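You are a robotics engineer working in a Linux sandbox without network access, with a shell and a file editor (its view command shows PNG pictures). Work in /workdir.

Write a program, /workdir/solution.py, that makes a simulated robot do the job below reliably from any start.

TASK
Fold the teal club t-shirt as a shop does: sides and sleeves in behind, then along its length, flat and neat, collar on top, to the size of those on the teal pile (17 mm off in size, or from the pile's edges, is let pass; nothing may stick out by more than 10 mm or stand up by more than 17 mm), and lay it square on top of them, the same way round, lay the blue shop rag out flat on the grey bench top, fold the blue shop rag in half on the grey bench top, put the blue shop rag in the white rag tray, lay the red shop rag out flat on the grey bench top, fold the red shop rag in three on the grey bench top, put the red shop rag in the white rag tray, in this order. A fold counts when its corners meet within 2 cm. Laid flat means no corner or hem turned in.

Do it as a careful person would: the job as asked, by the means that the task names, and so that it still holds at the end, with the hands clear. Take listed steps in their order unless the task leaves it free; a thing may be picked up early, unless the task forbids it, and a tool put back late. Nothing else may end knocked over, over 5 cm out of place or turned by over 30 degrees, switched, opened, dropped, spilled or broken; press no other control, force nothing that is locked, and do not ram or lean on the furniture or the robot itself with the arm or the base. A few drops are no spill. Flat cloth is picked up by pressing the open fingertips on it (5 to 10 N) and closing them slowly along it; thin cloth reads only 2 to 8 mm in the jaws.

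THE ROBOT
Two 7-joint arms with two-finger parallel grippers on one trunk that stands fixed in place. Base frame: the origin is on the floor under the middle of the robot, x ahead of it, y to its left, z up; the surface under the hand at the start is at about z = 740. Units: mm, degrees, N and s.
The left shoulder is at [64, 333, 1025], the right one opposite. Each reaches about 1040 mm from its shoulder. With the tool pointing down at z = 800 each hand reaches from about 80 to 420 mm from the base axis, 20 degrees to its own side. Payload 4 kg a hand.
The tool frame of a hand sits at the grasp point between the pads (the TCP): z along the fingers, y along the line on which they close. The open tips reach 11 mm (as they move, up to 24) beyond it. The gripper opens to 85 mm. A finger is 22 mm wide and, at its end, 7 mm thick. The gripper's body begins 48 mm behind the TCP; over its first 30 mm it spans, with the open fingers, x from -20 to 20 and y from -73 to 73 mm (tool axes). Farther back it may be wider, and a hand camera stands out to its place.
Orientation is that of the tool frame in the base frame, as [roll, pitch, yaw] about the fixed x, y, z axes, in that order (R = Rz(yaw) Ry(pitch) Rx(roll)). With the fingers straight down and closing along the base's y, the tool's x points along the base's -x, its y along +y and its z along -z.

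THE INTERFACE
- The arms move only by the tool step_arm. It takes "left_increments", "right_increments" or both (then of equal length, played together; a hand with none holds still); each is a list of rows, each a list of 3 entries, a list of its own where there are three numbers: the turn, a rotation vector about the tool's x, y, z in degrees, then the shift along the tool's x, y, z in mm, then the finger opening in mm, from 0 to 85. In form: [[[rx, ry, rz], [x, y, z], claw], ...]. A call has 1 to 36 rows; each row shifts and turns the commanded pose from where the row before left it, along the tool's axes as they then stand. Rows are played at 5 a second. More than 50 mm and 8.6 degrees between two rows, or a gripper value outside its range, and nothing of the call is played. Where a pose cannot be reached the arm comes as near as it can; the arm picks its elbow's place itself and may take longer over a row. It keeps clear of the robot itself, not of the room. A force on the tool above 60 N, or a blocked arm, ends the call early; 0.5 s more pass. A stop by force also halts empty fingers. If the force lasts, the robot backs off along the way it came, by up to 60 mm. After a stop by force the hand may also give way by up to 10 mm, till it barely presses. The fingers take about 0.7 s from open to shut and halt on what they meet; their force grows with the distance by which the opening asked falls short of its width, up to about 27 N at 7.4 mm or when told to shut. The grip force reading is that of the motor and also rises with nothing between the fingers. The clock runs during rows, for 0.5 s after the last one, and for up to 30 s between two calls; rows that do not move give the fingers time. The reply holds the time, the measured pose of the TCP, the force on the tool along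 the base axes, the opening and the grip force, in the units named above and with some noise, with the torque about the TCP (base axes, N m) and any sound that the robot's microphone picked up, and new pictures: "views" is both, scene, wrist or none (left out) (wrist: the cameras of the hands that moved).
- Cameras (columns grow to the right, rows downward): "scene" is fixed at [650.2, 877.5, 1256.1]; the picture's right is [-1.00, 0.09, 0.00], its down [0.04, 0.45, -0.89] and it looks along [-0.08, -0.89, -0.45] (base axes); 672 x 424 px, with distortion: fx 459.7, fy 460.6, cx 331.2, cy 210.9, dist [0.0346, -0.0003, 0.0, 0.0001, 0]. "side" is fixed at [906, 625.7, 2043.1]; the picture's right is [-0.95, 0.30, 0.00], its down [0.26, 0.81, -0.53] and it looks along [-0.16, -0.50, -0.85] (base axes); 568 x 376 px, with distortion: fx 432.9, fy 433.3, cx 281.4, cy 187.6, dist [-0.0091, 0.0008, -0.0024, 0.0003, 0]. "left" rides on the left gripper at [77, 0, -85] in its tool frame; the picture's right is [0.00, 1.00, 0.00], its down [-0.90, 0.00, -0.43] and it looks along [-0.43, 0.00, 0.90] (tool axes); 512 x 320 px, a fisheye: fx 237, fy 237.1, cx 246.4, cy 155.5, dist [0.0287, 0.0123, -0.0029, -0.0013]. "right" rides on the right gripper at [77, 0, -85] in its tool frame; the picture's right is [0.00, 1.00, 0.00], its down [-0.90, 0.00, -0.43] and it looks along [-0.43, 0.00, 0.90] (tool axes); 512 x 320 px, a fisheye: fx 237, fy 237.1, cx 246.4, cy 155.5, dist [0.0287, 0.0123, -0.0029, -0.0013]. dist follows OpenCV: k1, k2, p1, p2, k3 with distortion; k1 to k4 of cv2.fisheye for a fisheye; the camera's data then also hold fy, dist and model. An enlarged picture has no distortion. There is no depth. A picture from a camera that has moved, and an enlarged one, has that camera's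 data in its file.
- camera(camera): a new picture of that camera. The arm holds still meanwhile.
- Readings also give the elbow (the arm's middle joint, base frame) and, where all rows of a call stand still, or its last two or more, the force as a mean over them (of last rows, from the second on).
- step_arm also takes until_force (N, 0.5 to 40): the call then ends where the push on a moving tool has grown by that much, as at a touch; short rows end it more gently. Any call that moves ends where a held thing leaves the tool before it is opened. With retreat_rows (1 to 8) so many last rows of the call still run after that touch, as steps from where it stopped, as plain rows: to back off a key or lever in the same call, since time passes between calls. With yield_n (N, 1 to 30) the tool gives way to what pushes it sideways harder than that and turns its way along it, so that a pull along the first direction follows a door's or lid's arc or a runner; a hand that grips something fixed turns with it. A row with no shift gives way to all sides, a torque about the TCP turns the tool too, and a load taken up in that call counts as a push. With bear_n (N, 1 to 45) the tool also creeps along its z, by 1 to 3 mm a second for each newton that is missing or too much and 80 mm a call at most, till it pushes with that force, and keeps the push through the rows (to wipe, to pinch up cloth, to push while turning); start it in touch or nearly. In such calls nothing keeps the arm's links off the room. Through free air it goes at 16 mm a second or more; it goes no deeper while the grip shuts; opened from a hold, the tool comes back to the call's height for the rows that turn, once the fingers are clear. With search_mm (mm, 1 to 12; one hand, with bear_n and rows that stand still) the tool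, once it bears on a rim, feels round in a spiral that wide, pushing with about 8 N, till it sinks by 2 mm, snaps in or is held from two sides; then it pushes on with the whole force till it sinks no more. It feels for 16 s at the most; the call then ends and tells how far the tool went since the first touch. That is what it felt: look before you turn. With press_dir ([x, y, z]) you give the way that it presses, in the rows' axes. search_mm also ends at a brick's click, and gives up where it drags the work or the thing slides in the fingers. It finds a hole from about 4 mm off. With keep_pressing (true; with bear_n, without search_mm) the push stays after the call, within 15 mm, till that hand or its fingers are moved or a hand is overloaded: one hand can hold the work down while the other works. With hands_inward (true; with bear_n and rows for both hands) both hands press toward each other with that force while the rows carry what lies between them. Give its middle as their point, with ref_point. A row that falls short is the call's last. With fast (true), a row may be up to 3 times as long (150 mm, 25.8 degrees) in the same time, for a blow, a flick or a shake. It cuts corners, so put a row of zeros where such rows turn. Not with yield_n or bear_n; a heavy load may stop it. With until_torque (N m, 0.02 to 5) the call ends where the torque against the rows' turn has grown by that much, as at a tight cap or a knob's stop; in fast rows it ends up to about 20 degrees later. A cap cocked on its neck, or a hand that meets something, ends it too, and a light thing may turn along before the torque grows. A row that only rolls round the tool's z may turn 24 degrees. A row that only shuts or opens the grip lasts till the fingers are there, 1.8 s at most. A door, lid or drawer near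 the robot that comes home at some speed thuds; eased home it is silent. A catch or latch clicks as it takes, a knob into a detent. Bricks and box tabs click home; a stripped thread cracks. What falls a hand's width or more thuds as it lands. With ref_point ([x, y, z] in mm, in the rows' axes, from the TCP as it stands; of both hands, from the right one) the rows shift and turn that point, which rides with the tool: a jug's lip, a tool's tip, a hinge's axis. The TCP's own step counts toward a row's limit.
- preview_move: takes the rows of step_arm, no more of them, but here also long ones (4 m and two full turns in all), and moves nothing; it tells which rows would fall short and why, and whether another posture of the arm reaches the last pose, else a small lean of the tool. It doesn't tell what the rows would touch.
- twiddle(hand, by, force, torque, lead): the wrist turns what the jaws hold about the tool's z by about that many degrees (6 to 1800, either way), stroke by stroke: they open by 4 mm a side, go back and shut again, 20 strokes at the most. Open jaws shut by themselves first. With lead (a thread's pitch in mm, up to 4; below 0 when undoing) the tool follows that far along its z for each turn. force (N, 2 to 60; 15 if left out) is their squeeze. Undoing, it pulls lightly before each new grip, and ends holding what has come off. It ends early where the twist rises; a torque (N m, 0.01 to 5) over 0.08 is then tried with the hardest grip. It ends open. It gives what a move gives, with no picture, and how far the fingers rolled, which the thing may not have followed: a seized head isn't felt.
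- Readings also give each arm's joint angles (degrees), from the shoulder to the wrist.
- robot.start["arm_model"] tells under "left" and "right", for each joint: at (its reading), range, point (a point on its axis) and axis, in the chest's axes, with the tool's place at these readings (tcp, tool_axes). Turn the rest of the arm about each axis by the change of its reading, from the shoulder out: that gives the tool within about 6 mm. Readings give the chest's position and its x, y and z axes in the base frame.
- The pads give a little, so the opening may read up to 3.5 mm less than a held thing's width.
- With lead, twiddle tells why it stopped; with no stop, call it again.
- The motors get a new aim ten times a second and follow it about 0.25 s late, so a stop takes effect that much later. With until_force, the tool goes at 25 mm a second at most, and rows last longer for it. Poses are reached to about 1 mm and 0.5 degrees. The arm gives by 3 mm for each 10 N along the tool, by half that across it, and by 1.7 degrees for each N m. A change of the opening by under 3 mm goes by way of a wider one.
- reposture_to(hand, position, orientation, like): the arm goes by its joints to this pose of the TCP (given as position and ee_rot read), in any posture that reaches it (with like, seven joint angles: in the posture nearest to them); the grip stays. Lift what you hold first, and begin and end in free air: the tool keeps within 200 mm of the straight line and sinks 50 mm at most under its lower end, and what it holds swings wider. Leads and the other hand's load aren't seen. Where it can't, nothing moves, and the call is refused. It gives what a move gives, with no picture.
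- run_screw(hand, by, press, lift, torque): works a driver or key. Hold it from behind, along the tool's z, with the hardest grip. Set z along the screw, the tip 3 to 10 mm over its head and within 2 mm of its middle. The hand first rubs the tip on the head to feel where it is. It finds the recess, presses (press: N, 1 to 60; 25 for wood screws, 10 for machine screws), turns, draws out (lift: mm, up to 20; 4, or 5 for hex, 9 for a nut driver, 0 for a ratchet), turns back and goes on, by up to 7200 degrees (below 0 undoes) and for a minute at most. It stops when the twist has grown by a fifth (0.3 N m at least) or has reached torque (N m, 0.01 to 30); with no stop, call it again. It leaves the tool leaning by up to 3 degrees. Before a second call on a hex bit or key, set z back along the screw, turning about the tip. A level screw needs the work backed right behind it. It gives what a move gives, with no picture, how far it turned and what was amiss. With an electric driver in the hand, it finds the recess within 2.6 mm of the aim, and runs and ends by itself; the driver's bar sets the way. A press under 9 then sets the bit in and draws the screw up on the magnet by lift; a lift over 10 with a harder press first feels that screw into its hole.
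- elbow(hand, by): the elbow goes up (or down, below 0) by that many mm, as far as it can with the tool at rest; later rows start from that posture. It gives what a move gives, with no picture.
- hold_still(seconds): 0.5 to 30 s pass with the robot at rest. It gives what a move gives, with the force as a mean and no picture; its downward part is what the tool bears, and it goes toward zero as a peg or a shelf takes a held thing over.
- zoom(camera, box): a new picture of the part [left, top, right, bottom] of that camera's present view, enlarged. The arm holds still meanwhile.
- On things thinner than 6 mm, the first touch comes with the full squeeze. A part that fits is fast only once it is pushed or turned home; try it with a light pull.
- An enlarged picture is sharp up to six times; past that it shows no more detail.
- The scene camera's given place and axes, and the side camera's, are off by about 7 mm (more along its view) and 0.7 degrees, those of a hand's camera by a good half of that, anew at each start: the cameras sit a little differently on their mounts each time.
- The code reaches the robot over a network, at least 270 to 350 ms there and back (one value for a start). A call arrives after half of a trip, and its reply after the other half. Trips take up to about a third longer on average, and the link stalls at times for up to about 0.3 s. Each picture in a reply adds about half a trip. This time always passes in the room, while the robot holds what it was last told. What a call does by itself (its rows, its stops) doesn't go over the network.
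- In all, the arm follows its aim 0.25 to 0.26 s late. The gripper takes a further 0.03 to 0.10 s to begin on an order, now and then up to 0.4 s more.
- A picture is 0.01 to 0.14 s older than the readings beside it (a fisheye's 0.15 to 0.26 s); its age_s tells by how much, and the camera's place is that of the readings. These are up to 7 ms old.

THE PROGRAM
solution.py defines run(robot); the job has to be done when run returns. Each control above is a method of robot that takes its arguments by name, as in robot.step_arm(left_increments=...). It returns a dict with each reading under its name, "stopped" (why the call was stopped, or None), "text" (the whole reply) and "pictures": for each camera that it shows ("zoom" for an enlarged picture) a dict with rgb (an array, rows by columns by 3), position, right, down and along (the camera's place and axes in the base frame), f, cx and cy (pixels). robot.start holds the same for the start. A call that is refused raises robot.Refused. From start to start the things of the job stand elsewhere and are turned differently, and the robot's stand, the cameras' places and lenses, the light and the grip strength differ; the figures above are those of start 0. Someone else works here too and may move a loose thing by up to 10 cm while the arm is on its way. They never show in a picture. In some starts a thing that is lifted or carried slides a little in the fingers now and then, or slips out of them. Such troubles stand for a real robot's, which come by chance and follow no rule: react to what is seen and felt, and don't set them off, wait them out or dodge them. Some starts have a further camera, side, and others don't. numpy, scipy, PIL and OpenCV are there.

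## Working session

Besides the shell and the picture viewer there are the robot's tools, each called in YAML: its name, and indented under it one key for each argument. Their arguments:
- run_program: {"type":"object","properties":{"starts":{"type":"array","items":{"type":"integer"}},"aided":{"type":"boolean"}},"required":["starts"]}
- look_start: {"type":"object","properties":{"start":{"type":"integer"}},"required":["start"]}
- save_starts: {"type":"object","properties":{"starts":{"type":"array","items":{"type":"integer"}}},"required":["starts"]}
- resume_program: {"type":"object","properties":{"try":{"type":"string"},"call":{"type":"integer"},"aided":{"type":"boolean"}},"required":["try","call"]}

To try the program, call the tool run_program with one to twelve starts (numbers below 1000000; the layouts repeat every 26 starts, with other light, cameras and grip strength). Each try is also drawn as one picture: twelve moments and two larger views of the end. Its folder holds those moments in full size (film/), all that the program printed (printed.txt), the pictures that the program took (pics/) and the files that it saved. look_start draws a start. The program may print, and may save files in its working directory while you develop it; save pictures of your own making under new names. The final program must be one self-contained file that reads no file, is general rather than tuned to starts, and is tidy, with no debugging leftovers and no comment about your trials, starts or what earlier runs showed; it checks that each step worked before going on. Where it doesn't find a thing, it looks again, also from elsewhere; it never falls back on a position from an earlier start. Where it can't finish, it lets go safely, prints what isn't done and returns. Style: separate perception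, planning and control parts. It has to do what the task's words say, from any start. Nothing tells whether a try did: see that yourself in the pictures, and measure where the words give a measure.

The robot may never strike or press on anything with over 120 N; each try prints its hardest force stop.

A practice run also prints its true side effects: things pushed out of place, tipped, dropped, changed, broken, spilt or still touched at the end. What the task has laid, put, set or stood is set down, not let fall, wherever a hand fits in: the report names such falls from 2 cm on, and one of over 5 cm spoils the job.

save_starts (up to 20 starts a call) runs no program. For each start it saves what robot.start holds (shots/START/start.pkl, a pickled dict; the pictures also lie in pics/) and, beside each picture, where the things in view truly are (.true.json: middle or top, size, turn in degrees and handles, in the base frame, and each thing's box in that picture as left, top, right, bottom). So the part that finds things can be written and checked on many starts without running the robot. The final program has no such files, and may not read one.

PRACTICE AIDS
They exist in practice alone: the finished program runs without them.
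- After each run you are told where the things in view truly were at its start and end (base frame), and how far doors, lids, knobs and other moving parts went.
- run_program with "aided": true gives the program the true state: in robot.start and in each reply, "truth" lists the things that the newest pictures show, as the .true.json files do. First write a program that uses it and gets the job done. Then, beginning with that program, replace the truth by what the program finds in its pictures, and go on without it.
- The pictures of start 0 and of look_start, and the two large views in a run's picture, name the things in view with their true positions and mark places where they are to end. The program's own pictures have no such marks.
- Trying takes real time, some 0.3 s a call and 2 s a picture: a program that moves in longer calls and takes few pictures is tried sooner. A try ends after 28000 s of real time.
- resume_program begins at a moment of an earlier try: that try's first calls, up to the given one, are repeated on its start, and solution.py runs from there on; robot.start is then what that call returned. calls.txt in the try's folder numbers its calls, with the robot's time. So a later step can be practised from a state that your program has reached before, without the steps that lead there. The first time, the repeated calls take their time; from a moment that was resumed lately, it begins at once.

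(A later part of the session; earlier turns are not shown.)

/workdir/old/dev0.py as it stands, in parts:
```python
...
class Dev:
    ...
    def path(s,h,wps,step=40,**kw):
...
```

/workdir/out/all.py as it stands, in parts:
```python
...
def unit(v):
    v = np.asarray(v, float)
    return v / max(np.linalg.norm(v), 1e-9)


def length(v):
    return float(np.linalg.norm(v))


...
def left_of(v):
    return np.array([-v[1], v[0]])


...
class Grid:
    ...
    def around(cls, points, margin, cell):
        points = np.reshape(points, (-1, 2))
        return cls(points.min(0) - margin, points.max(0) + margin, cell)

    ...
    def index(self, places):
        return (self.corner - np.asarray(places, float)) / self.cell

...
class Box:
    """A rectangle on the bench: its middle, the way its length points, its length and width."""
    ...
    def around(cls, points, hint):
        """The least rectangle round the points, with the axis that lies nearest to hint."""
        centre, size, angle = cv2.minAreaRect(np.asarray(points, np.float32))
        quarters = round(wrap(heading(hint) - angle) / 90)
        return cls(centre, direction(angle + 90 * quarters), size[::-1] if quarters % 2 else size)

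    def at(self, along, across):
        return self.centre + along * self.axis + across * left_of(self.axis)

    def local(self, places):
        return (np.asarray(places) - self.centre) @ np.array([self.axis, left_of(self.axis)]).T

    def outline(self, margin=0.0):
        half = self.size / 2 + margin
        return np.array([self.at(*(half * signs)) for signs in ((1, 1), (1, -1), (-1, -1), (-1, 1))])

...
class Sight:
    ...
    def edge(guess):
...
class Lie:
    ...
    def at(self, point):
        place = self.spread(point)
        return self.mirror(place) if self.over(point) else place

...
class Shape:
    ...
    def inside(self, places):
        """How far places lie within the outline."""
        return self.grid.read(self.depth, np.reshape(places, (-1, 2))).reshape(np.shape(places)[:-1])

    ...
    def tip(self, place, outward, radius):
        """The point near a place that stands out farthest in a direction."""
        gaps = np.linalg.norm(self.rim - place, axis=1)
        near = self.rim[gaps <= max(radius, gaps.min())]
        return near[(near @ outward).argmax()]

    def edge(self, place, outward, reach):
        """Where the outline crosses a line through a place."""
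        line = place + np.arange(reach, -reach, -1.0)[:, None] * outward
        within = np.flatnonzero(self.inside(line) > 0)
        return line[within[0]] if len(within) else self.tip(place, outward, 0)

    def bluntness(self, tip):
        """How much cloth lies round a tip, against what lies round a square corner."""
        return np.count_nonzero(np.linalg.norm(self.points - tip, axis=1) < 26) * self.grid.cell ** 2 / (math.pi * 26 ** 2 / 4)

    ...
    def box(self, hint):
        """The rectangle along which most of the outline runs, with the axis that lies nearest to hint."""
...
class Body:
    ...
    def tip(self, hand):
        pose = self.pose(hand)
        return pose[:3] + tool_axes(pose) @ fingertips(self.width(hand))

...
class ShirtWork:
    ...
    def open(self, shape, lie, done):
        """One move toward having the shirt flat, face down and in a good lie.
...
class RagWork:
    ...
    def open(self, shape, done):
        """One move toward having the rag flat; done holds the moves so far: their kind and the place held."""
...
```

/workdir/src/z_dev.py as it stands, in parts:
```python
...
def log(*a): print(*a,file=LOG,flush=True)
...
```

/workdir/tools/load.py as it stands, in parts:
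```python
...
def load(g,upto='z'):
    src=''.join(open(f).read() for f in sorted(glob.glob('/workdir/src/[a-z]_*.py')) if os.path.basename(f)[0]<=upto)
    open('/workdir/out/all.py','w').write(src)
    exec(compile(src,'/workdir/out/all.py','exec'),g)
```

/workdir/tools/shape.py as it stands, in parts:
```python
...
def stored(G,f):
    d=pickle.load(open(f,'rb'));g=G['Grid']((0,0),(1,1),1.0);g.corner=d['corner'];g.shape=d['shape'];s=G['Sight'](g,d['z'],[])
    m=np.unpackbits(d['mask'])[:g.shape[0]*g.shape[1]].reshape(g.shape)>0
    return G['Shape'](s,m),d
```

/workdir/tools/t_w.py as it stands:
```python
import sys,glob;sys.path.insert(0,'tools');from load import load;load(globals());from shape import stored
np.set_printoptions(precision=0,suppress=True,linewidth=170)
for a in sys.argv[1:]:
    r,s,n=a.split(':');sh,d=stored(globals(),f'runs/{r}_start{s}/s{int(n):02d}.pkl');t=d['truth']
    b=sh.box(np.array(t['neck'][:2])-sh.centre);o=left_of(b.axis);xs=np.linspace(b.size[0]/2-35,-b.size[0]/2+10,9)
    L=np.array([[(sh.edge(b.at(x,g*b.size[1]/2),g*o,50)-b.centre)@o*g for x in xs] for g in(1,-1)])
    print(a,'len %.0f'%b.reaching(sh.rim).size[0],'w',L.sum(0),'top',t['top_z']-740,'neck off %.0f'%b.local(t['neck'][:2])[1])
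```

View /workdir/out/c.png

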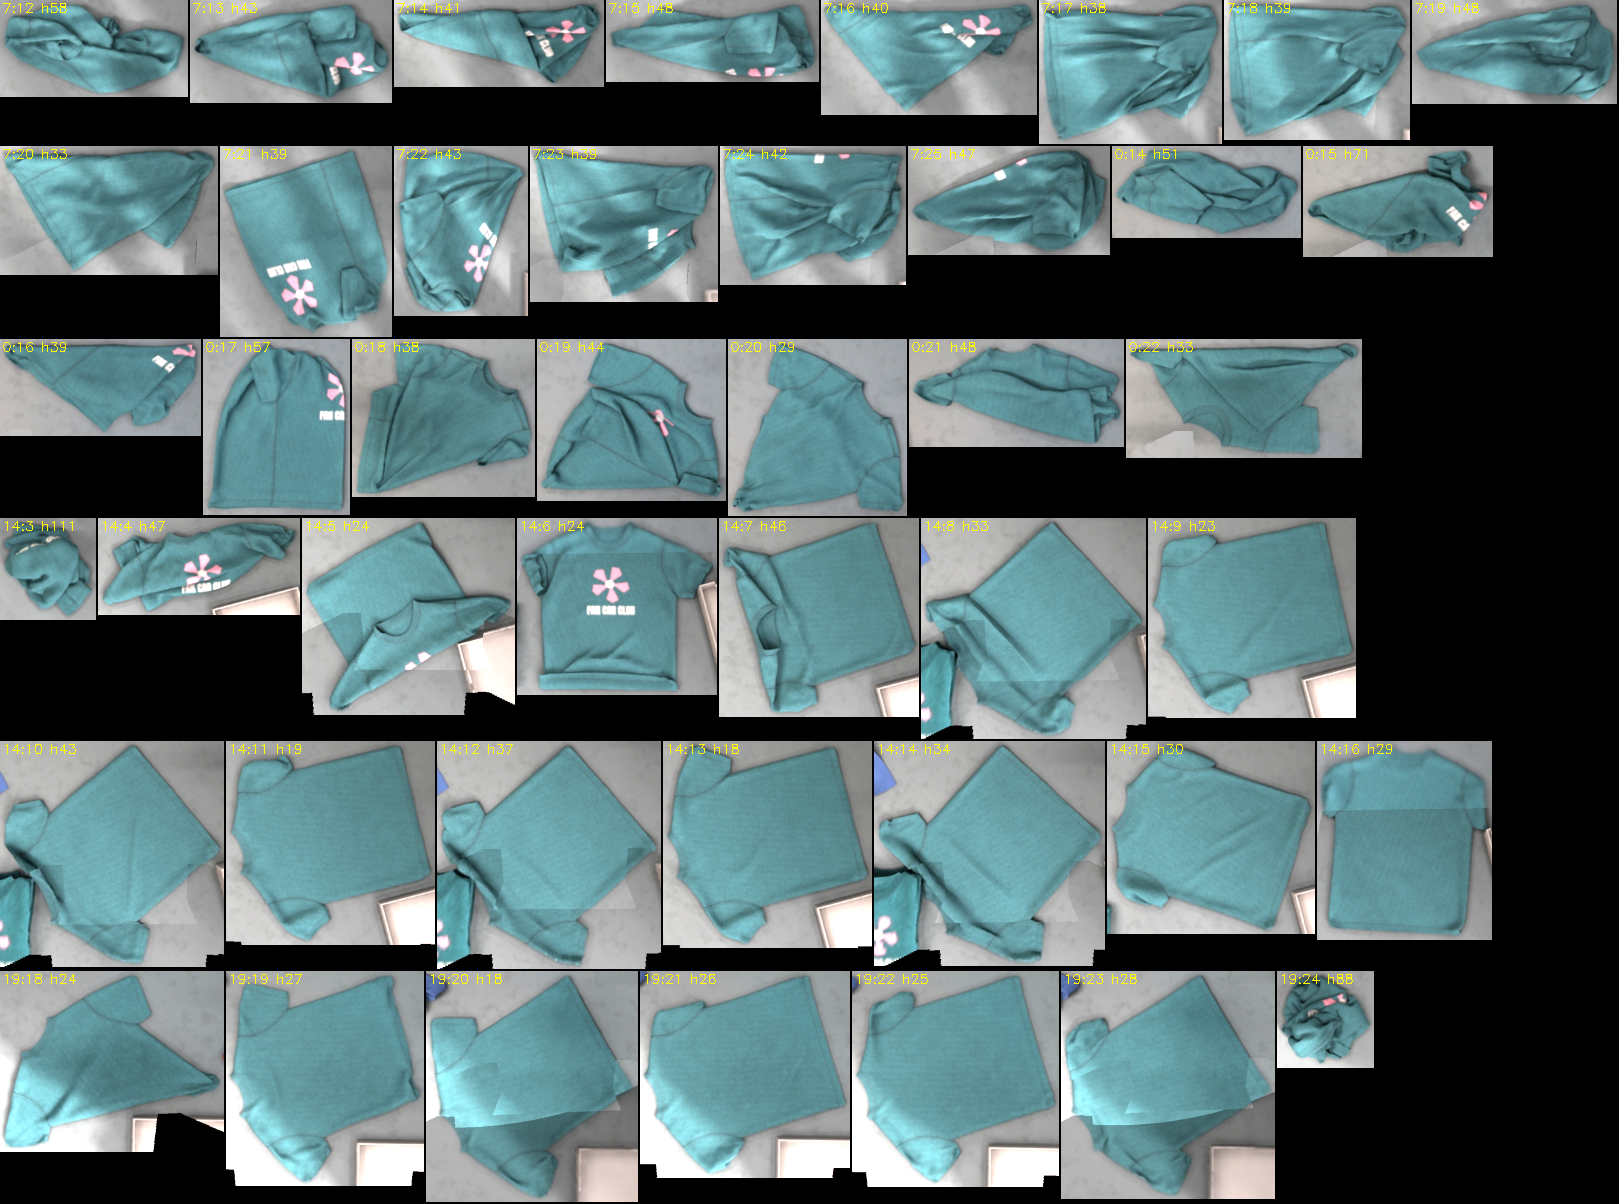

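```bash
cd /workdir && sed -n 60,202p src/f_fit.py; cat src/i_eyes.py; grep -n "class Box" -A52 src/*.py | cut -d- -f3- | head -70
```

```text
            return grid.fill(outline)
        kept = Box(self.origin + self.normal * (self.offset - 400), self.normal, (800, 1600))
        return (grid.fill(outline) | grid.fill(self.mirror(outline))) & grid.fill(kept.outline())


class Corner:
    """A square corner of an outline: its tip, the ways that its two sides take, and how far these run straight."""

    def __init__(self, tip, ways, runs, flaw):
        self.tip, self.ways, self.runs, self.flaw = tip, ways, runs, flaw
        self.outward = -unit(ways[0] + ways[1])


class Shape:
    """A cloth's outline as seen from above."""

    def __init__(self, sight, mask):
        self.sight, self.grid, self.mask = sight, sight.grid, mask
        self.points = self.grid.points(mask)
        self.centre = self.points.mean(0)
        self.area = sight.area(mask)
        self.printed = sight.area(mask & sight.tint("pink")) > 150
        depth = ndimage.distance_transform_edt(mask) - ndimage.distance_transform_edt(~mask)
        self.depth = (depth - 0.5 * np.sign(depth)) * self.grid.cell
        self.middle = self.grid.place(np.unravel_index(depth.argmax(), depth.shape))
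        cells = max(cv2.findContours(mask.astype(np.uint8), cv2.RETR_EXTERNAL, cv2.CHAIN_APPROX_NONE)[0], key=len)
        rim = self.grid.place(cells[:, 0, ::-1])
        way = np.concatenate([[0], np.cumsum(np.linalg.norm(np.diff(rim, axis=0), axis=1))])
        self.rim = np.stack([np.interp(np.arange(0, way[-1], 2.0), way, rim[:, i]) for i in range(2)], -1)

    def inside(self, places):
        """How far places lie within the outline."""
        return self.grid.read(self.depth, np.reshape(places, (-1, 2))).reshape(np.shape(places)[:-1])

    def outward(self, place, radius=30.0):
        near = self.points[np.linalg.norm(self.points - place, axis=1) < radius]
        return unit(place - near.mean(0)) if len(near) else unit(place - self.centre)

    def tip(self, place, outward, radius):
        """The point near a place that stands out farthest in a direction."""
        gaps = np.linalg.norm(self.rim - place, axis=1)
        near = self.rim[gaps <= max(radius, gaps.min())]
        return near[(near @ outward).argmax()]

    def edge(self, place, outward, reach):
        """Where the outline crosses a line through a place."""
        line = place + np.arange(reach, -reach, -1.0)[:, None] * outward
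        within = np.flatnonzero(self.inside(line) > 0)
        return line[within[0]] if len(within) else self.tip(place, outward, 0)

    def bluntness(self, tip):
        """How much cloth lies round a tip, against what lies round a square corner."""
        return np.count_nonzero(np.linalg.norm(self.points - tip, axis=1) < 26) * self.grid.cell ** 2 / (math.pi * 26 ** 2 / 4)

    def side(self, index, sense):
        """The line that the outline follows from one of its points on, how far it strays from it, and how far it runs."""
        ahead = self.rim[(index + sense * np.arange(5, 150)) % len(self.rim)]
        middle = ahead[:22].mean(0)
        way = np.linalg.svd(ahead[:22] - middle)[2][0]
        way *= np.sign(way @ (ahead[21] - ahead[0]))
        count = 12
        while count < len(ahead) - 1 and np.abs((ahead[:count] - ahead[0]) @ left_of(unit(ahead[count] - ahead[0]))).max() < 6:
            count += 1
        return middle, way, np.abs((ahead[:22] - middle) @ left_of(way)).max(), length(ahead[count - 5] - self.rim[index])

    def corners(self):
        """The outline's square corners."""
        before, after = np.roll(self.rim, 20, 0), np.roll(self.rim, -20, 0)
        middles = (before + after) / 2
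        height = np.linalg.norm(self.rim - middles, axis=1) * (self.inside(middles) > 0)
        found = []
        for i in np.flatnonzero((height == ndimage.maximum_filter1d(height, 31, mode="wrap")) & (height > 16)):
            points, ways, strays, runs = zip(self.side(i, 1), self.side(i, -1))
            askew = abs(abs(wrap(heading(ways[0]) - heading(ways[1]))) - 90)
            if askew < 22:
                meeting = points[0] + ways[0] * np.linalg.solve(np.array(ways).T, points[1] - points[0])[0]
                missing = max(-self.inside(meeting) - 3, 0)
                if missing < 9 and max(strays) < 5:
                    tip = self.tip(meeting, -unit(ways[0] + ways[1]), 15)
                    found.append(Corner(tip, ways, runs, askew + 2 * missing + 3 * max(strays)))
        return found

    def box(self, hint):
        """The rectangle along which most of the outline runs, with the axis that lies nearest to hint."""
        box = Box.around(self.rim, hint)
        for _ in range(2):
            shares, sides, slopes = np.linspace(-0.35, 0.35, 15), [], []
            for quarter in range(4):
                out = direction(heading(box.axis) + 90 * quarter)
                half, along = box.size[quarter % 2] / 2, shares * box.size[1 - quarter % 2]
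                reach = [(self.edge(box.centre + half * out + s * left_of(out), out, 45) - box.centre) @ out for s in along]
                sides.append(np.median(reach))
                slopes.append(np.polyfit(along, reach, 1)[0])
            turn = -math.degrees(np.average(slopes, weights=box.size[[1, 0, 1, 0]] ** 2))
            box = Box(box.at((sides[0] - sides[2]) / 2, (sides[1] - sides[3]) / 2), rotated(box.axis, turn),
                      (sides[0] + sides[2], sides[1] + sides[3]))
        return box

    def straight_sides(self):
        """Bearings and places of the longest straight sides of the convex hull."""
        hull = cv2.approxPolyDP(cv2.convexHull(self.rim.astype(np.float32)), 9, True)[:, 0].astype(float)
        sides = sorted(zip(hull, np.roll(hull, 1, 0)), key=lambda side: -length(side[0] - side[1]))[:4]
        normals = [left_of(unit(a - b)) for a, b in sides]
        return [(heading(n * np.sign(n @ (a - self.centre))), (a + b) / 2) for n, (a, b) in zip(normals, sides)]

    def refit(self, pattern, *guesses, count=1):
        """The lie that covers this outline best, found from the best few of these guesses."""
        grid = Grid.around(self.rim, 60, 3.0)
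        mask = self.inside(grid.places()) > 0

        def misfit(values):
            shadow = Lie(pattern, *values).shadow(grid)
            return -np.count_nonzero(shadow & mask) / np.count_nonzero(shadow | mask)

        tries = []
        for guess in sorted(guesses, key=misfit)[:count]:
            steps = np.diag([10.0, 10.0, 4.0, 4.0, 10.0][:len(guess)])
            tries.append(minimize(misfit, guess, method="Nelder-Mead", options={
                "initial_simplex": np.vstack([guess, guess + steps]), "xatol": 0.4, "fatol": 1e-3}))
        best = min(tries, key=lambda result: result.fun)
        lie = Lie(pattern, *best.x)
        lie.score = -best.fun
        return lie

    def fit(self, pattern):
        """The pattern laid flat and the pattern with one crease that cover this outline best."""
        angles = range(0, 90 if pattern is RAG else 360, 8)
        stamp = Grid.around([(0, 0)], np.linalg.norm(pattern, axis=1).max() + 8, 8.0)
        stamps = [stamp.fill(rotated(pattern, angle)).astype(np.float32) for angle in angles]
        middle = np.argwhere(stamps[0]).mean(0)
        flat = [np.array([*(self.centre - rotated(stamp.place(middle), angle)), angle]) for angle in angles]
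        creased = []
        wide = Grid.around(self.centre, 600, 8.0)
        for bearing, place in self.straight_sides():
            normal = direction(bearing)
            places = wide.places()
            places -= 2 * np.maximum((places - place) @ normal, 0)[..., None] * normal
            unfolded = (self.inside(places) > 0).astype(np.float32)
            for angle, shape in zip(angles, stamps):
                cover = cv2.filter2D(unfolded, -1, shape, borderType=cv2.BORDER_CONSTANT)
                origin = wide.place(np.unravel_index(cover.argmax(), cover.shape))
                creased.append(np.array([*origin, angle, bearing, (place - origin) @ normal]))
        return self.refit(pattern, *flat, count=3), self.refit(pattern, *creased, count=8)


class Eyes:
    """Takes the hands' cameras to where they are needed and keeps the room up to date."""

    WHOLE = Grid((170, -760), (1010, 860), 3.0)
    SEARCH = [Box(centre, (1, 0), (380, 520)).outline()
              for centre in itertools.product((430, 760), (0, 400, -350))]

    def __init__(self, body):
        self.body, self.room = body, body.room
        self.mounts, self.colours, self.sample = {}, {}, None

    def view(self, hand, picture):
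        return View(picture, self.mounts[hand], self.colours[hand])

    def survey(self):
        """Looks over the bench, calibrates the cameras and finds everything."""
        body, room, shots = self.body, self.room, []
        for x, ys, height, turn in ((480, (460, -330), 540, 0), (620, (290, -290), 480, 80), (660, (200, -200), 270, -50)):
            yaws = {h: 180 - turn * SIDE[h] for h in HANDS}
            body.travel({h: body.arms[h].posed((x, y, BENCH + height), yaws[h], -10 * direction(yaws[h]), CAMERA_ON_TOOL)
                         for h, y in zip(HANDS, ys)}, dict.fromkeys(HANDS, 85))
            shots += [(h, body.picture(h)) for h in HANDS]
            room.right = bench_end(Sight(self.WHOLE, BENCH, [View(shots[1][1], bench_colour=bench_colour(View(shots[1][1])))]), -1) + 15
        self.mounts = calibrate(shots)
        self.colours = {h: bench_colour(View(picture)) for h, picture in shots[2:4]}
        views = [self.view(*shot) for shot in shots]
        self.sample = views[0]
        room.left = bench_end(Sight(self.WHOLE, BENCH, views[:1]), 1)
        room.right = bench_end(Sight(self.WHOLE, BENCH, views[1:2]), -1)
        self.note_pile(views[0])
        self.note_tray(views[1])
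        if not room.pile:
            self.search("pile", self.note_pile)
        if not room.tray:
            self.search("tray", self.note_tray)
        sight = Sight(self.WHOLE, BENCH + 3, views[:4])
        for cloth in CLOTHS:
            mask = self.patch(sight, cloth)
            if mask is not None:
                room.cloths[cloth] = Shape(sight, mask)

    def glance(self, outline):
        """A view of as much of an outline as can be seen at once, and the hand that has it."""
        for hand, pose in camera_poses(self.body.arms, self.sample, outline)[:6]:
            try:
                self.body.travel({hand: pose}, dict.fromkeys(HANDS, 85))
            except Trouble:
                continue
            return hand, self.view(hand, self.body.picture(hand))
        raise Trouble("no camera can be brought there")

    def closer(self, hand, view, outline, z):
        """An enlarged view of an outline."""
        spots = view.project(outline, z)
        size = np.array(view.rgb.shape[1::-1]) - 1
        box = [*np.clip(spots.min(0) - 10, 0, size - 40), *np.clip(spots.max(0) + 10, 40, size)]
        return self.view(hand, self.body.enlarged(hand, box))

    def search(self, name, note, first=()):
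        for outline in [*first, *self.SEARCH]:
            hand, view = self.glance(outline)
            if note(view):
                return hand, view
        raise Trouble(f"the {name} is not to be found")

    def note_pile(self, view):
        known = self.room.pile
        found = find_pile(Sight(self.WHOLE, PILE_TOP, [view]), known.centre if known else None)
        if found and view.sees(found.outline(5), PILE_TOP).all() and np.abs(found.size - PILE_SIZE).max() < 22:
            self.room.pile = found
            return True
        return False

    def note_tray(self, view):
        wall = view.meet(view.rays((400.0, self.room.right), BENCH), TRAY_RIM)[1]
        found = find_tray(Sight(self.WHOLE, TRAY_RIM, [view]), wall)
        if found and view.sees(found.outline(), TRAY_RIM).sum() >= 3:
            self.room.tray = found
            return True
        return False

    def pile(self):
        hand, view = self.search("pile", self.note_pile, [self.room.pile.outline(50)] * 2)
        box = self.room.pile
        close = self.closer(hand, view, box.outline(20), PILE_TOP)
        self.room.pile = find_pile(Sight(Grid.around(box.outline(), 40, 1.0), PILE_TOP, [view, close])) or box
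        return self.room.pile

    def tray(self):
        self.search("tray", self.note_tray, [self.room.tray.outline(30)] * 2)
        return self.room.tray

    def patch(self, sight, cloth, with_pile=False):
        places = sight.grid.places()
        without = (places[..., 1] > self.room.left + 60) | (places[..., 1] < self.room.right - 30)
        if cloth == "teal" and not with_pile:
            without |= sight.taken_by(self.room.pile, PILE_TOP)
        found = sight.cloths(cloth, 4000, without)
        return found[0] if found else None

    def look(self, cloth, expected=None, z=BENCH + 3, with_pile=False):
        """The shape of a cloth, from as many views as it takes to see all of it."""
        if expected is None and cloth in self.room.cloths:
            expected = self.room.cloths[cloth].rim
        areas = list(self.SEARCH) if expected is None else [Box.around(expected, (1, 0)).outline(25), *self.SEARCH]
        views, outline = [], None
        for _ in range(len(areas) + 2):
            if outline is None and not areas:
                break
            hand, view = self.glance(areas.pop(0) if outline is None else outline)
            views.append(view)
            sight = Sight(self.WHOLE, z, views)
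            mask = self.patch(sight, cloth, with_pile)
            if mask is None:
                continue
            cut, points = sight.cut_off(mask), sight.grid.points(mask)
            if len(cut) and len(views) < 4:
                outline = Box.around(cut, (1, 0)).outline(70)
                continue
            views.append(self.closer(hand, view, points, z))
            sight = Sight(Grid.around(points, 70, 1.0), z, views)
            mask = self.patch(sight, cloth, with_pile)
            if mask is not None:
                self.room.cloths[cloth] = Shape(sight, mask)
                hook('look', cloth, self.room.cloths[cloth], views)
                return self.room.cloths[cloth]
        raise Trouble(f"the {CLOTHS[cloth]} is not to be found")
src/e_see.py:7:class Box:
    """A rectangle on the bench: its middle, the way its length points, its length and width."""

    def __init__(self, centre, axis, size):
        self.centre, self.axis, self.size = np.array(centre, float), unit(axis), np.array(size, float)

    @classmethod
    def around(cls, points, hint):
        """The least rectangle round the points, with the axis that lies nearest to hint."""
        centre, size, angle = cv2.minAreaRect(np.asarray(points, np.float32))
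        quarters = round(wrap(heading(hint) - angle) / 90)
        return cls(centre, direction(angle + 90 * quarters), size[::-1] if quarters % 2 else size)

    def at(self, along, across):
        return self.centre + along * self.axis + across * left_of(self.axis)

    def local(self, places):
        return (np.asarray(places) - self.centre) @ np.array([self.axis, left_of(self.axis)]).T

    def outline(self, margin=0.0):
        half = self.size / 2 + margin
        return np.array([self.at(*(half * signs)) for signs in ((1, 1), (1, -1), (-1, -1), (-1, 1))])

    def reaching(self, points):
        """This box with the end that its axis points to moved out to the farthest of these points."""
        more = self.local(points)[:, 0].max() - self.size[0] / 2
        return Box(self.at(more / 2, 0), self.axis, self.size + (more, 0))

    def distance(self, places):
        return np.linalg.norm(np.maximum(np.abs(self.local(places)) - self.size / 2, 0), axis=-1)


class Sight:
    """Pictures merged into one top view of colours, measured against the bench's colour."""

    def __init__(self, grid, z, views):
        self.grid, self.z = grid, z
        self.colours = np.zeros(grid.shape + (3,), np.float32)
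        self.merit = np.zeros(grid.shape)
        self.slant = np.zeros(grid.shape + (2,))
        for view in views:
            self.add(view)

    def add(self, view):
        image, seen = view.top(self.grid, self.z)
        colours = log_colours(image, 1.0 / self.grid.cell + 0.2) - (0, *view.bench_colour)
        bare = seen & (np.abs(colours[..., 1:]) < 0.05).all(-1)
        colours[..., 0] -= np.median(colours[..., 0][bare]) if bare.any() else 4.7
        height = view.place[2] - self.z
        slant = (view.place[:2] - self.grid.places()) / height
        merit = seen * view.focal[0] / height / (1 + (slant ** 2).sum(-1))
        better = merit > self.merit
        self.colours[better], self.merit[better], self.slant[better] = colours[better], merit[better], slant[better]
```

```bash
cd /workdir && python3 tools/t_w.py 023:0:9 023:0:27 023:3:11 023:5:7 023:5:18 023:7:8 023:1:10 023:2:8 023:9:10 023:9:20 023:8:9 023:8:18 023:15:9 023:15:23 023:19:10; cat src/e_see.py
```

```text
023:0:9 len 437 w [186. 185. 183. 181. 181. 180. 177. 172. 164.] top 38.0 neck off 6
023:0:27 len 435 w [176. 181. 183. 182. 179. 177. 174. 168. 161.] top 49.0 neck off 1
023:3:11 len 435 w [186. 188. 185. 185. 184. 180. 175. 167. 159.] top 39.0 neck off 6
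023:5:7 len 433 w [186. 193. 191. 194. 190. 186. 182. 173. 150.] top 36.0 neck off 16
023:5:18 len 438 w [182. 188. 183. 181. 180. 179. 174. 169. 162.] top 36.0 neck off 9
023:7:8 len 430 w [176. 177. 175. 173. 173. 172. 172. 171. 172.] top 34.0 neck off 14
023:1:10 len 433 w [187. 192. 189. 189. 187. 181. 177. 168. 153.] top 45.0 neck off 7
023:2:8 len 434 w [178. 184. 180. 183. 184. 179. 174. 161. 156.] top 38.0 neck off 15
023:9:10 len 437 w [185. 187. 187. 189. 190. 186. 175. 160. 150.] top 36.0 neck off 17
023:9:20 len 436 w [174. 181. 182. 185. 189. 187. 183. 175. 151.] top 31.0 neck off 8
023:8:9 len 439 w [172. 180. 179. 184. 186. 186. 176. 165. 156.] top 36.0 neck off 14
023:8:18 len 432 w [191. 196. 195. 196. 193. 187. 175. 157. 126.] top 47.0 neck off 5
023:15:9 len 434 w [185. 189. 186. 188. 191. 190. 183. 173. 163.] top 39.0 neck off 3
023:15:23 len 429 w [188. 190. 187. 185. 183. 180. 177. 167. 179.] top 40.0 neck off 5
023:19:10 len 431 w [188. 193. 191. 190. 191. 190. 180. 171. 161.] top 40.0 neck off 3


# ======================================================================================
# Perception: things on the bench
# ======================================================================================

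class Box:
    """A rectangle on the bench: its middle, the way its length points, its length and width."""

    def __init__(self, centre, axis, size):
        self.centre, self.axis, self.size = np.array(centre, float), unit(axis), np.array(size, float)

    @classmethod
    def around(cls, points, hint):
        """The least rectangle round the points, with the axis that lies nearest to hint."""
        centre, size, angle = cv2.minAreaRect(np.asarray(points, np.float32))
        quarters = round(wrap(heading(hint) - angle) / 90)
        return cls(centre, direction(angle + 90 * quarters), size[::-1] if quarters % 2 else size)

    def at(self, along, across):
        return self.centre + along * self.axis + across * left_of(self.axis)

    def local(self, places):
        return (np.asarray(places) - self.centre) @ np.array([self.axis, left_of(self.axis)]).T

    def outline(self, margin=0.0):
        half = self.size / 2 + margin
        return np.array([self.at(*(half * signs)) for signs in ((1, 1), (1, -1), (-1, -1), (-1, 1))])

    def reaching(self, points):
        """This box with the end that its axis points to moved out to the farthest of these points."""
        more = self.local(points)[:, 0].max() - self.size[0] / 2
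        return Box(self.at(more / 2, 0), self.axis, self.size + (more, 0))

    def distance(self, places):
        return np.linalg.norm(np.maximum(np.abs(self.local(places)) - self.size / 2, 0), axis=-1)


class Sight:
    """Pictures merged into one top view of colours, measured against the bench's colour."""

    def __init__(self, grid, z, views):
        self.grid, self.z = grid, z
        self.colours = np.zeros(grid.shape + (3,), np.float32)
        self.merit = np.zeros(grid.shape)
        self.slant = np.zeros(grid.shape + (2,))
        for view in views:
            self.add(view)

    def add(self, view):
        image, seen = view.top(self.grid, self.z)
        colours = log_colours(image, 1.0 / self.grid.cell + 0.2) - (0, *view.bench_colour)
        bare = seen & (np.abs(colours[..., 1:]) < 0.05).all(-1)
        colours[..., 0] -= np.median(colours[..., 0][bare]) if bare.any() else 4.7
        height = view.place[2] - self.z
        slant = (view.place[:2] - self.grid.places()) / height
        merit = seen * view.focal[0] / height / (1 + (slant ** 2).sum(-1))
        better = merit > self.merit
        self.colours[better], self.merit[better], self.slant[better] = colours[better], merit[better], slant[better]

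    def taken_by(self, box, top):
        """Where the pictures show a box of this height."""
        places = self.grid.places()
        return (box.distance(places) < 14) | (box.distance(places + self.slant * (top - self.z)) < 6)

    def tint(self, name):
        bright, red, blue = np.moveaxis(self.colours, -1, 0)
        return (self.merit > 0) & {
            "teal": (red < -0.22) & (blue < -0.6 * red) & (blue > -0.2),
            "blue": (blue > 0.2) & (red < 0) & (blue > -0.9 * red),
            "red": (red > 0.42) & (blue > -0.2) & (blue < 0.04),
            "pink": (red > 0.13) & (red < 0.65) & (blue > 0.035) & (blue < 0.2),
            "bench": (np.abs(red) < 0.045) & (np.abs(blue) < 0.1)}[name]

    def cloths(self, colour, least, without=False):
        """The patches of this colour, with their prints, of at least so many square mm; largest first."""
        mask = self.tint(colour)
        if colour == "teal":
            near = ndimage.distance_transform_edt(~mask) * self.grid.cell < 22
            printed = self.tint("pink") | ((self.colours[..., 0] > 0.4) & ndimage.binary_erosion(
                near, iterations=round(22 / self.grid.cell)))
            mask |= near & printed
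        mask = ndimage.binary_opening(ndimage.binary_closing(mask) & ~np.asarray(without))
        labels, count = ndimage.label(mask)
        found = [ndimage.binary_fill_holes(labels == 1 + i) for i, size in enumerate(np.bincount(labels.ravel())[1:])
                 if size * self.grid.cell ** 2 > least / 2]
        return sorted((m for m in found if self.area(m) > least), key=self.area, reverse=True)

    def area(self, mask):
        return mask.sum() * self.grid.cell ** 2

    def cut_off(self, mask):
        """The places at which a patch runs out of what was seen."""
        unseen = ndimage.binary_dilation(self.merit == 0, iterations=3, border_value=1)
        return self.grid.points(mask & unseen)


def bench_colour(view):
    image, seen = view.top(Grid((250, -400), (750, 400), 4.0), BENCH)
    tints = log_colours(image)[seen][:, 1:]
    usual = np.median(tints, axis=0)
    return np.median(tints[(np.abs(tints - usual) < 0.08).all(-1)], axis=0)


def bench_end(sight, side):
    """The first edge, going out to one side, that runs straight along the whole bench."""
    grid = sight.grid
    places = grid.places()
    things = sight.tint("teal") | sight.tint("blue") | sight.tint("red") | (sight.merit == 0)
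    band = (places[..., 0] > 220) & ~ndimage.binary_dilation(things, iterations=6)
    steps = ndimage.gaussian_filter(sight.colours, (2, 1, 0), (0, 1, 0)) * (1, 4, 4)
    columns = np.flatnonzero((band.sum(0) * grid.cell > 150) & (side * places[0, :, 1] > 400))[::-side]
    strength = np.array([length(np.median(steps[band[:, c], c], axis=0)) for c in columns])
    first = np.flatnonzero(strength > 0.35 * strength.max())[0]
    return places[0, columns[first + strength[first:first + 3].argmax()], 1]


def find_pile(sight, near=None):
    """The top shirt of the pile, its axis pointing to the collar; None if it isn't in view."""
    pink = sight.tint("pink")
    best, found = 0.0, None
    for mask in sight.cloths("teal", 20000):
        points, flower = sight.grid.points(mask), sight.grid.points(mask & pink)
        if sight.area(mask & pink) < 1200:
            continue
        box = Box.around(points, points.mean(0) - flower.mean(0))
        filled = sight.area(mask) / box.size.prod()
        if filled > best and (near is None or length(box.centre - near) < 160):
            best, found = filled, box
    return found


def find_tray(sight, wall):
    """The tray's rim, in a top view at the rim's height; wall is where that view leaves the bench."""
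    grid = sight.grid
    bright, red, _ = np.moveaxis(sight.colours, -1, 0)
    places = grid.places()
    known = (sight.merit > 0) & (places[..., 0] > 200) & (places[..., 1] > wall)
    known &= ~ndimage.binary_dilation(sight.tint("red") | sight.tint("blue") | sight.tint("teal"), iterations=3)
    white = known * (np.clip(red / 0.08, 0, 1) + np.clip(bright / 0.3, 0, 1) - 0.9).astype(np.float32)
    slopes = [known * ndimage.gaussian_filter(bright, 1.5 / grid.cell, order) / grid.cell for order in ((1, 0), (0, 1))]
    stamp = Grid((-210, -210), (210, 210), grid.cell)
    tries = []
    for angle in range(0, 180, 4):
        shape = stamp.fill(Box((0, 0), direction(angle), TRAY_SIZE).outline()).astype(np.float32)
        score = cv2.filter2D(white, -1, shape / shape.sum(), borderType=cv2.BORDER_CONSTANT)
        tries.append((score.max(), *grid.place(np.unravel_index(score.argmax(), score.shape)), angle))
    score, *rough = max(tries)
    if score < 0.1:
        return None

    def edge(guess):
        box = Box(guess[:2], direction(guess[2]), TRAY_SIZE)
        corners, total = box.outline(), 0.0
        for a, b in zip(corners, np.roll(corners, 1, 0)):
            along, out = np.linspace(a, b, 40), unit((a + b) / 2 - box.centre)
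            total += np.clip(out[0] * grid.read(slopes[0], along) + out[1] * grid.read(slopes[1], along),
                             -0.02, 0.05).mean()
        return total

    for steps in ((4, 4, 1.5), (1, 1, 0.4)):
        rough = max((rough + np.multiply(k, steps) for k in itertools.product(range(-3, 4), repeat=3)), key=edge)
    return Box(rough[:2], direction(rough[2]), TRAY_SIZE)
```

```bash
cd /workdir && cat tools/shape.py tools/t_corn.py; cat > tools/t_rag.py <<'E'
import sys,glob,re;sys.path.insert(0,'tools');from load import load;load(globals());from shape import stored
np.set_printoptions(precision=0,suppress=True,linewidth=200)
for f in [g for a in sys.argv[1:] for g in sorted(glob.glob(f'runs/{a}*/log.txt'))]:
    last='';var=''
    for l in open(f):
        if l.startswith('VAR'): var=l[4:].strip()
        if l.startswith('PLAN'): last=l.split('#')[0][5:]
        if l.startswith('LOOK') and re.match('(fold|put) the (blue|red)',last):
            n=int(l.split()[1]);sh,d=stored(globals(),f.replace('log.txt','s%02d.pkl'%n));t=d['truth']
            b=Box.around(sh.rim,(1,0));b=sh.box(b.axis if b.size[0]<b.size[1] else left_of(b.axis));L=b.local(sh.rim)
            w=[sum((sh.edge(b.at(g*b.size[0]/2,y),g*b.axis,45)-b.centre)@b.axis*g for g in(1,-1)) for y in(-120,-60,0,60,120)]
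            bl=[sh.bluntness(sh.tip(p,unit(b.axis*np.sign(b.local(p)[0])+left_of(b.axis)*np.sign(b.local(p)[1])),40)) for p in b.outline()]
            out=max((np.abs(L)-b.size/2).max(0));gap=-sh.inside(b.outline()).min()
            C=b.local(np.array(t['own_corners'])[:,:2]) if t else np.zeros((4,2))
            if 'blue' in last: D=np.sort([length(C[i]-C[j]) for i in range(4) for j in range(i)])[:2]
            else: D=np.sort(np.linalg.norm(np.abs(C)-b.size/2,axis=1))[2:]
            print(f[5:-8].replace('_start',':')+':%d'%n,last[:3],last.split()[2][:1],var[:16],'box',b.size,'ext',np.ptp(L,axis=0),'w',np.array(w),'out %.0f gap %.0f'%(out,gap),'blunt %.2f'%max(bl),'a %.1f'%(sh.area/1000),'| true',D,'top',t and t['top_z']-740);last=''
E
python3 tools/t_rag.py 020 021 022 2>&1 | cut -c1-170
```

```text
import pickle,cv2,numpy as np
def stored(G,f):
    d=pickle.load(open(f,'rb'));g=G['Grid']((0,0),(1,1),1.0);g.corner=d['corner'];g.shape=d['shape'];s=G['Sight'](g,d['z'],[])
    m=np.unpackbits(d['mask'])[:g.shape[0]*g.shape[1]].reshape(g.shape)>0
    return G['Shape'](s,m),d
import sys,glob;sys.path.insert(0,'tools');from load import load;load(globals());from shape import stored
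exec(open('src/z_dev.py').read().split('NAMES=')[0])
def hook(*a): pass
R=[]
for s in sys.argv[3:]:
    ims=[]
    for f in sorted(glob.glob(f'runs/{sys.argv[1]}_start{s}/s*.pkl')):
        sh,d=stored(globals(),f)
        if d['cloth']=='teal' or sh.area<1000: continue
        im=np.clip(cv2.imdecode(d['colours'],1)*1.25,0,255).astype(np.uint8).copy();ix=lambda p:tuple(int(v) for v in sh.grid.index(p)[::-1])
        for c in sh.corners():
            for w,r in zip(c.ways,c.runs): cv2.line(im,ix(c.tip),ix(c.tip+w*r),(0,255,255),2)
            cv2.putText(im,'%d'%c.flaw,ix(c.tip-c.outward*40),0,0.8,(255,255,255),2)
        if d['truth']:
            for t in d['truth']['own_corners']: cv2.circle(im,ix(t[:2]),6,(0,255,0),-1)
        sc=float(sys.argv[2]);im=cv2.resize(im[55:-55,55:-55],None,fx=sc,fy=sc,interpolation=cv2.INTER_AREA);cv2.putText(im,s+':'+f.split('/s')[-1][:-4],(2,12),0,0.45,(0,255,255),1);ims.append(im)
    H=max(i.shape[0] for i in ims);R.append(np.hstack([np.pad(i,((0,H-i.shape[0]),(0,2),(0,0))) for i in ims]))
W=max(r.shape[1] for r in R)
cv2.imwrite('out/c.png',np.vstack([np.pad(r,((0,2),(0,W-r.shape[1]),(0,0))) for r in R]))
020:14:11 fol r red {'hem': 'beh box [113. 274.] ext [140. 280.] w [134. 126. 113. 107.  97.] out 14 gap 29 blunt 1.20 a 31.4 | true [19. 50.] top 24.0
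020:14:12 put r red {'hem': 'beh box [112. 255.] ext [133. 262.] w [ 93. 109.  93. 114. 104.] out 12 gap 40 blunt 1.65 a 26.9 | true [113. 119.] top 49.0
020:5:11 fol b blue {'hem': 'be box [133. 270.] ext [136. 278.] w [134. 133. 134. 126. 121.] out 4 gap 9 blunt 1.19 a 35.6 | true [27. 50.] top 28.0
020:5:12 put b blue {'hem': 'be box [126. 263.] ext [142. 272.] w [ 94. 105. 126. 136. 128.] out 12 gap 22 blunt 1.46 a 32.2 | true [25. 74.] top 34.0
020:8:11 fol b blue {'hem': 'al box [138. 276.] ext [142. 280.] w [136. 138. 137. 137. 138.] out 3 gap 6 blunt 1.33 a 38.4 | true [5. 9.] top 24.0
020:8:12 put b blue {'hem': 'al box [107. 274.] ext [113. 281.] w [108. 108. 108. 106. 107.] out 7 gap 5 blunt 1.23 a 29.7 | true [21. 26.] top 26.0
021:0:18 fol b blue {} {'carry' box [135. 274.] ext [142. 278.] w [134. 135. 136. 135. 136.] out 5 gap 5 blunt 1.29 a 37.4 | true [ 7. 17.] top 15.0
021:0:19 put b blue {} {'carry' box [132. 275.] ext [136. 278.] w [135. 134. 132. 125. 132.] out 2 gap 8 blunt 1.38 a 36.4 | true [10. 14.] top 17.0
021:0:20 put b blue {} {'carry' box [130. 260.] ext [145. 294.] w [134. 133. 130. 128. 120.] out 30 gap 10 blunt 1.36 a 35.1 | true [ 56. 104.] top 29.0
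021:11:18 fol b blue {'cs': 110, box [136. 276.] ext [139. 280.] w [137. 135. 136. 137. 135.] out 3 gap 11 blunt 1.61 a 37.8 | true [ 7. 29.] top 18.0
021:11:19 put b blue {'cs': 110, box [133. 283.] ext [138. 286.] w [132. 133. 133. 133. 121.] out 3 gap 12 blunt 1.24 a 37.5 | true [20. 33.] top 15.0
021:11:20 put b blue {'cs': 110, box [135. 274.] ext [142. 286.] w [131. 137. 135. 134. 127.] out 6 gap 17 blunt 1.69 a 36.8 | true [26. 37.] top 22.0
021:15:18 fol b blue {'carry': ' box [137. 277.] ext [140. 280.] w [132. 138. 138. 138. 136.] out 2 gap 10 blunt 1.24 a 38.0 | true [16. 44.] top 20.0
021:15:19 put b blue {'carry': ' box [121. 266.] ext [144. 280.] w [126. 123. 117. 121. 118.] out 21 gap 16 blunt 1.46 a 32.6 | true [33. 60.] top 43.0
021:15:20 put b blue {'carry': ' box [131. 269.] ext [143. 276.] w [125. 135. 132. 126. 114.] out 10 gap 17 blunt 1.55 a 34.9 | true [14. 41.] top 30.0
021:19:18 fol r red {'carry': 'e box [129. 277.] ext [137. 279.] w [117. 122. 135. 133. 120.] out 7 gap 15 blunt 1.49 a 34.6 | true [22. 29.] top 17.0
021:19:19 put r red {'carry': 'e box [112. 281.] ext [124. 292.] w [112. 107. 118. 106.  95.] out 7 gap 26 blunt 1.49 a 30.7 | true [28. 47.] top 39.0
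021:19:20 put r red {'carry': 'e box [138. 281.] ext [146. 289.] w [143. 140. 138. 137. 132.] out 7 gap 13 blunt 1.35 a 38.8 | true [22. 35.] top 26.0
021:3:18 fol r red {'carry': 'e box [107. 276.] ext [124. 280.] w [114. 107. 107. 108. 113.] out 16 gap 13 blunt 1.49 a 30.2 | true [13. 34.] top 24.0
021:3:19 put r red {'carry': 'e box [106. 266.] ext [127. 275.] w [ 82.  98. 105. 121. 117.] out 12 gap 20 blunt 1.52 a 28.1 | true [26. 52.] top 25.0
021:5:18 fol b blue {'cw': 36,  box [137. 273.] ext [142. 280.] w [131. 136. 137. 137. 134.] out 6 gap 17 blunt 1.28 a 37.4 | true [19. 24.] top 20.0
021:5:19 put b blue {'cw': 36,  box [136. 274.] ext [138. 278.] w [134. 137. 137. 136. 136.] out 2 gap 2 blunt 1.16 a 37.7 | true [18. 21.] top 21.0
021:5:20 put b blue {'cw': 36,  box [134. 272.] ext [138. 277.] w [133. 135. 135. 135. 131.] out 4 gap 8 blunt 1.56 a 36.5 | true [10. 29.] top 28.0
021:7:14 fol r red {'cw': 36, ' box [130. 271.] ext [138. 276.] w [119. 127. 130. 133. 133.] out 5 gap 11 blunt 1.24 a 35.2 | true [ 8. 12.] top 21.0
021:7:15 put r red {'cw': 36, ' box [149. 262.] ext [162. 281.] w [145. 150. 150. 146. 133.] out 11 gap 22 blunt 1.45 a 39.5 | true [13. 35.] top 35.0
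021:7:16 put r red {'cw': 36, ' box [129. 266.] ext [147. 294.] w [104. 127. 127. 133. 106.] out 20 gap 26 blunt 1.46 a 34.6 | true [42. 44.] top 40.0
021:8:18 fol b blue {'carry': ' box [154. 273.] ext [158. 277.] w [148. 153. 153. 153. 151.] out 3 gap 9 blunt 1.17 a 41.9 | true [36. 51.] top 12.0
021:8:19 put b blue {'carry': ' box [146. 260.] ext [151. 285.] w [105. 138. 148. 148. 133.] out 13 gap 19 blunt 1.16 a 36.3 | true [37. 57.] top 41.0
022:0:18 fol b blue var=V1 zb=0 box [138. 274.] ext [141. 280.] w [135. 137. 138. 138. 135.] out 4 gap 7 blunt 1.40 a 38.1 | true [ 6. 29.] top 28.0
022:0:19 put b blue var=V1 zb=0 box [136. 279.] ext [139. 284.] w [133. 136. 134. 135. 131.] out 4 gap 12 blunt 1.31 a 37.5 | true [14. 18.] top 26.0
022:1:20 fol b blue var=V2 zb=0 box [135. 278.] ext [139. 283.] w [135. 136. 135. 135. 136.] out 3 gap 4 blunt 1.25 a 38.2 | true [ 8. 35.] top 15.0
022:1:21 put b blue var=V2 zb=0 box [125. 275.] ext [142. 278.] w [117. 132. 130. 121. 128.] out 9 gap 7 blunt 1.17 a 34.5 | true [ 6. 47.] top 32.0
022:1:26 fol r red var=V4 zb=-1 box [ 87. 288.] ext [ 96. 293.] w [85. 87. 86. 87. 89.] out 7 gap 12 blunt 1.30 a 24.8 | true [24. 25.] top 21.0
022:1:27 put r red var=V4 zb=-1 box [118. 300.] ext [177. 330.] w [ 69.  76. 125. 157. 108.] out 38 gap 35 blunt 1.88 a 32.5 | true [75. 87.] top 37.0
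022:14:16 fol b blue var=V2 zb=0 box [136. 278.] ext [138. 282.] w [131. 135. 137. 136. 135.] out 3 gap 6 blunt 1.25 a 37.8 | true [ 8. 10.] top 15.0
022:14:17 put b blue var=V2 zb=0 box [135. 269.] ext [148. 275.] w [123. 128. 134. 138. 137.] out 10 gap 18 blunt 1.52 a 35.6 | true [12. 28.] top 32.0
022:14:22 fol r red var=V4 zb=-1 box [ 88. 279.] ext [ 96. 283.] w [87. 88. 88. 91. 94.] out 6 gap 8 blunt 1.44 a 25.0 | true [8. 9.] top 31.0
022:14:23 put r red var=V4 zb=-1 box [171. 246.] ext [216. 274.] w [172. 196. 174. 142. 107.] out 25 gap 49 blunt 1.87 a 38.1 | true [47. 78.] top 53.0
022:15:21 fol b blue var=V3 zb=0 box [135. 273.] ext [140. 275.] w [136. 136. 135. 135. 131.] out 3 gap 11 blunt 1.45 a 37.1 | true [ 2. 30.] top 25.0
022:15:22 put b blue var=V3 zb=0 box [126. 272.] ext [133. 275.] w [131. 130. 126. 118. 120.] out 4 gap 7 blunt 1.40 a 34.3 | true [5. 7.] top 32.0
022:2:22 fol b blue var=V3 zb=0 box [165. 272.] ext [183. 294.] w [146. 158. 167. 166. 178.] out 21 gap 20 blunt 1.48 a 45.8 | true [ 96. 100.] top 24.0
022:3:17 fol b blue var=V4 zb=0 box [137. 275.] ext [140. 279.] w [138. 137. 137. 136. 135.] out 3 gap 7 blunt 1.32 a 37.9 | true [2. 4.] top 12.0
022:3:18 put b blue var=V4 zb=0 box [135. 274.] ext [140. 280.] w [137. 134. 136. 132. 121.] out 5 gap 13 blunt 1.38 a 36.6 | true [ 2. 22.] top 23.0
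022:5:16 fol b blue var=V1 zb=0 box [137. 270.] ext [141. 278.] w [129. 140. 139. 130. 125.] out 5 gap 11 blunt 1.31 a 36.3 | true [27. 28.] top 29.0
022:5:17 put b blue var=V1 zb=0 box [133. 272.] ext [140. 280.] w [136. 136. 133. 133. 132.] out 5 gap 4 blunt 1.24 a 37.1 | true [ 1. 20.] top 22.0
022:7:19 fol b blue var=V2 zb=0 box [143. 273.] ext [154. 277.] w [138. 151. 144. 138. 140.] out 8 gap 15 blunt 1.76 a 39.3 | true [ 26. 107.] top 27.0
022:7:20 put b blue var=V2 zb=0 box [141. 270.] ext [151. 274.] w [144. 145. 143. 137. 133.] out 6 gap 11 blunt 1.67 a 38.0 | true [15. 80.] top 30.0
022:7:25 fol r red var=V4 zb=-1 box [ 99. 273.] ext [106. 279.] w [ 98.  99.  98.  98. 102.] out 4 gap 2 blunt 1.20 a 27.6 | true [36. 38.] top 24.0
022:8:18 fol b blue var=V3 zb=0 box [136. 274.] ext [140. 279.] w [137. 134. 137. 138. 138.] out 3 gap 2 blunt 1.18 a 38.1 | true [1. 5.] top 8.0
022:8:19 put b blue var=V3 zb=0 box [135. 274.] ext [139. 279.] w [136. 135. 135. 137. 137.] out 3 gap 3 blunt 1.36 a 37.7 | true [4. 7.] top 18.0
022:8:26 fol r red var=V1 zb=0  box [ 85. 277.] ext [ 95. 285.] w [86. 87. 86. 84. 92.] out 9 gap 2 blunt 1.38 a 24.3 | true [ 6. 13.] top 25.0
022:8:27 put r red var=V1 zb=0  box [ 84. 277.] ext [102. 287.] w [96. 94. 84. 76. 89.] out 10 gap 6 blunt 1.36 a 24.3 | true [15. 15.] top 34.0
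```

```bash
cd /workdir && cat > tools/t_rc.py <<'E'
import sys,glob,re;sys.path.insert(0,'tools');from load import load;load(globals());from shape import stored
sc=float(sys.argv[1]);ims=[]
for a in sys.argv[2:]:
    r,s,n=a.split(':');sh,d=stored(globals(),f'runs/{r}_start{s}/s{int(n):02d}.pkl');t=d['truth'];im=cv2.imdecode(d['colours'],1)
    b=Box.around(sh.rim,(1,0));b=sh.box(b.axis if b.size[0]<b.size[1]+30 else left_of(b.axis))
    X,Y=np.meshgrid(np.arange(b.size[0]/2+16,-b.size[0]/2-16,-1/sc),np.arange(155,-155,-1/sc),indexing='ij');P=b.centre+X[...,None]*b.axis+Y[...,None]*left_of(b.axis)
    o=np.clip(cv2.remap(im,sh.grid.index(P)[...,::-1].astype(np.float32),None,cv2.INTER_CUBIC)*1.5,0,255).astype(np.uint8)
    if t:
        for c in t['own_corners']:
            l=b.local(c[:2]);p=(int((155-l[1])*sc),int((b.size[0]/2+16-l[0])*sc));cv2.circle(o,p,3,(0,255,0),-1);cv2.putText(o,'%d'%(c[2]-740),(p[0]+(4 if p[0]<200 else -24),p[1]+14),0,0.45,(0,255,255),1)
    cv2.putText(o,a,(int(120*sc),14),0,0.5,(0,255,255),1);ims.append(o)
k=int(2000/ims[0].shape[1]);R=[]
for i in range(0,len(ims),k):
    r=ims[i:i+k];H=max(x.shape[0] for x in r);R.append(np.hstack([np.pad(x,((0,H-x.shape[0]),(0,2),(0,0))) for x in r]))
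W=max(r.shape[1] for r in R);cv2.imwrite('out/c.png',np.vstack([np.pad(r,((0,2),(0,W-r.shape[1]),(0,0))) for r in R]))
E
python3 tools/t_rc.py 1.25 022:0:17 022:1:19 022:15:20 022:5:15 022:7:18 022:0:18 022:1:20 022:15:21 022:5:16 022:7:19 022:0:19 022:1:21 022:15:22 022:5:17 022:7:20 022:14:15 022:3:16 022:8:17 022:2:21 022:8:25 022:14:16 022:3:17 022:8:18 022:2:22 022:8:26 022:14:17 022:3:18 022:8:19 022:7:25 022:8:27
```

```text
(no output)
```

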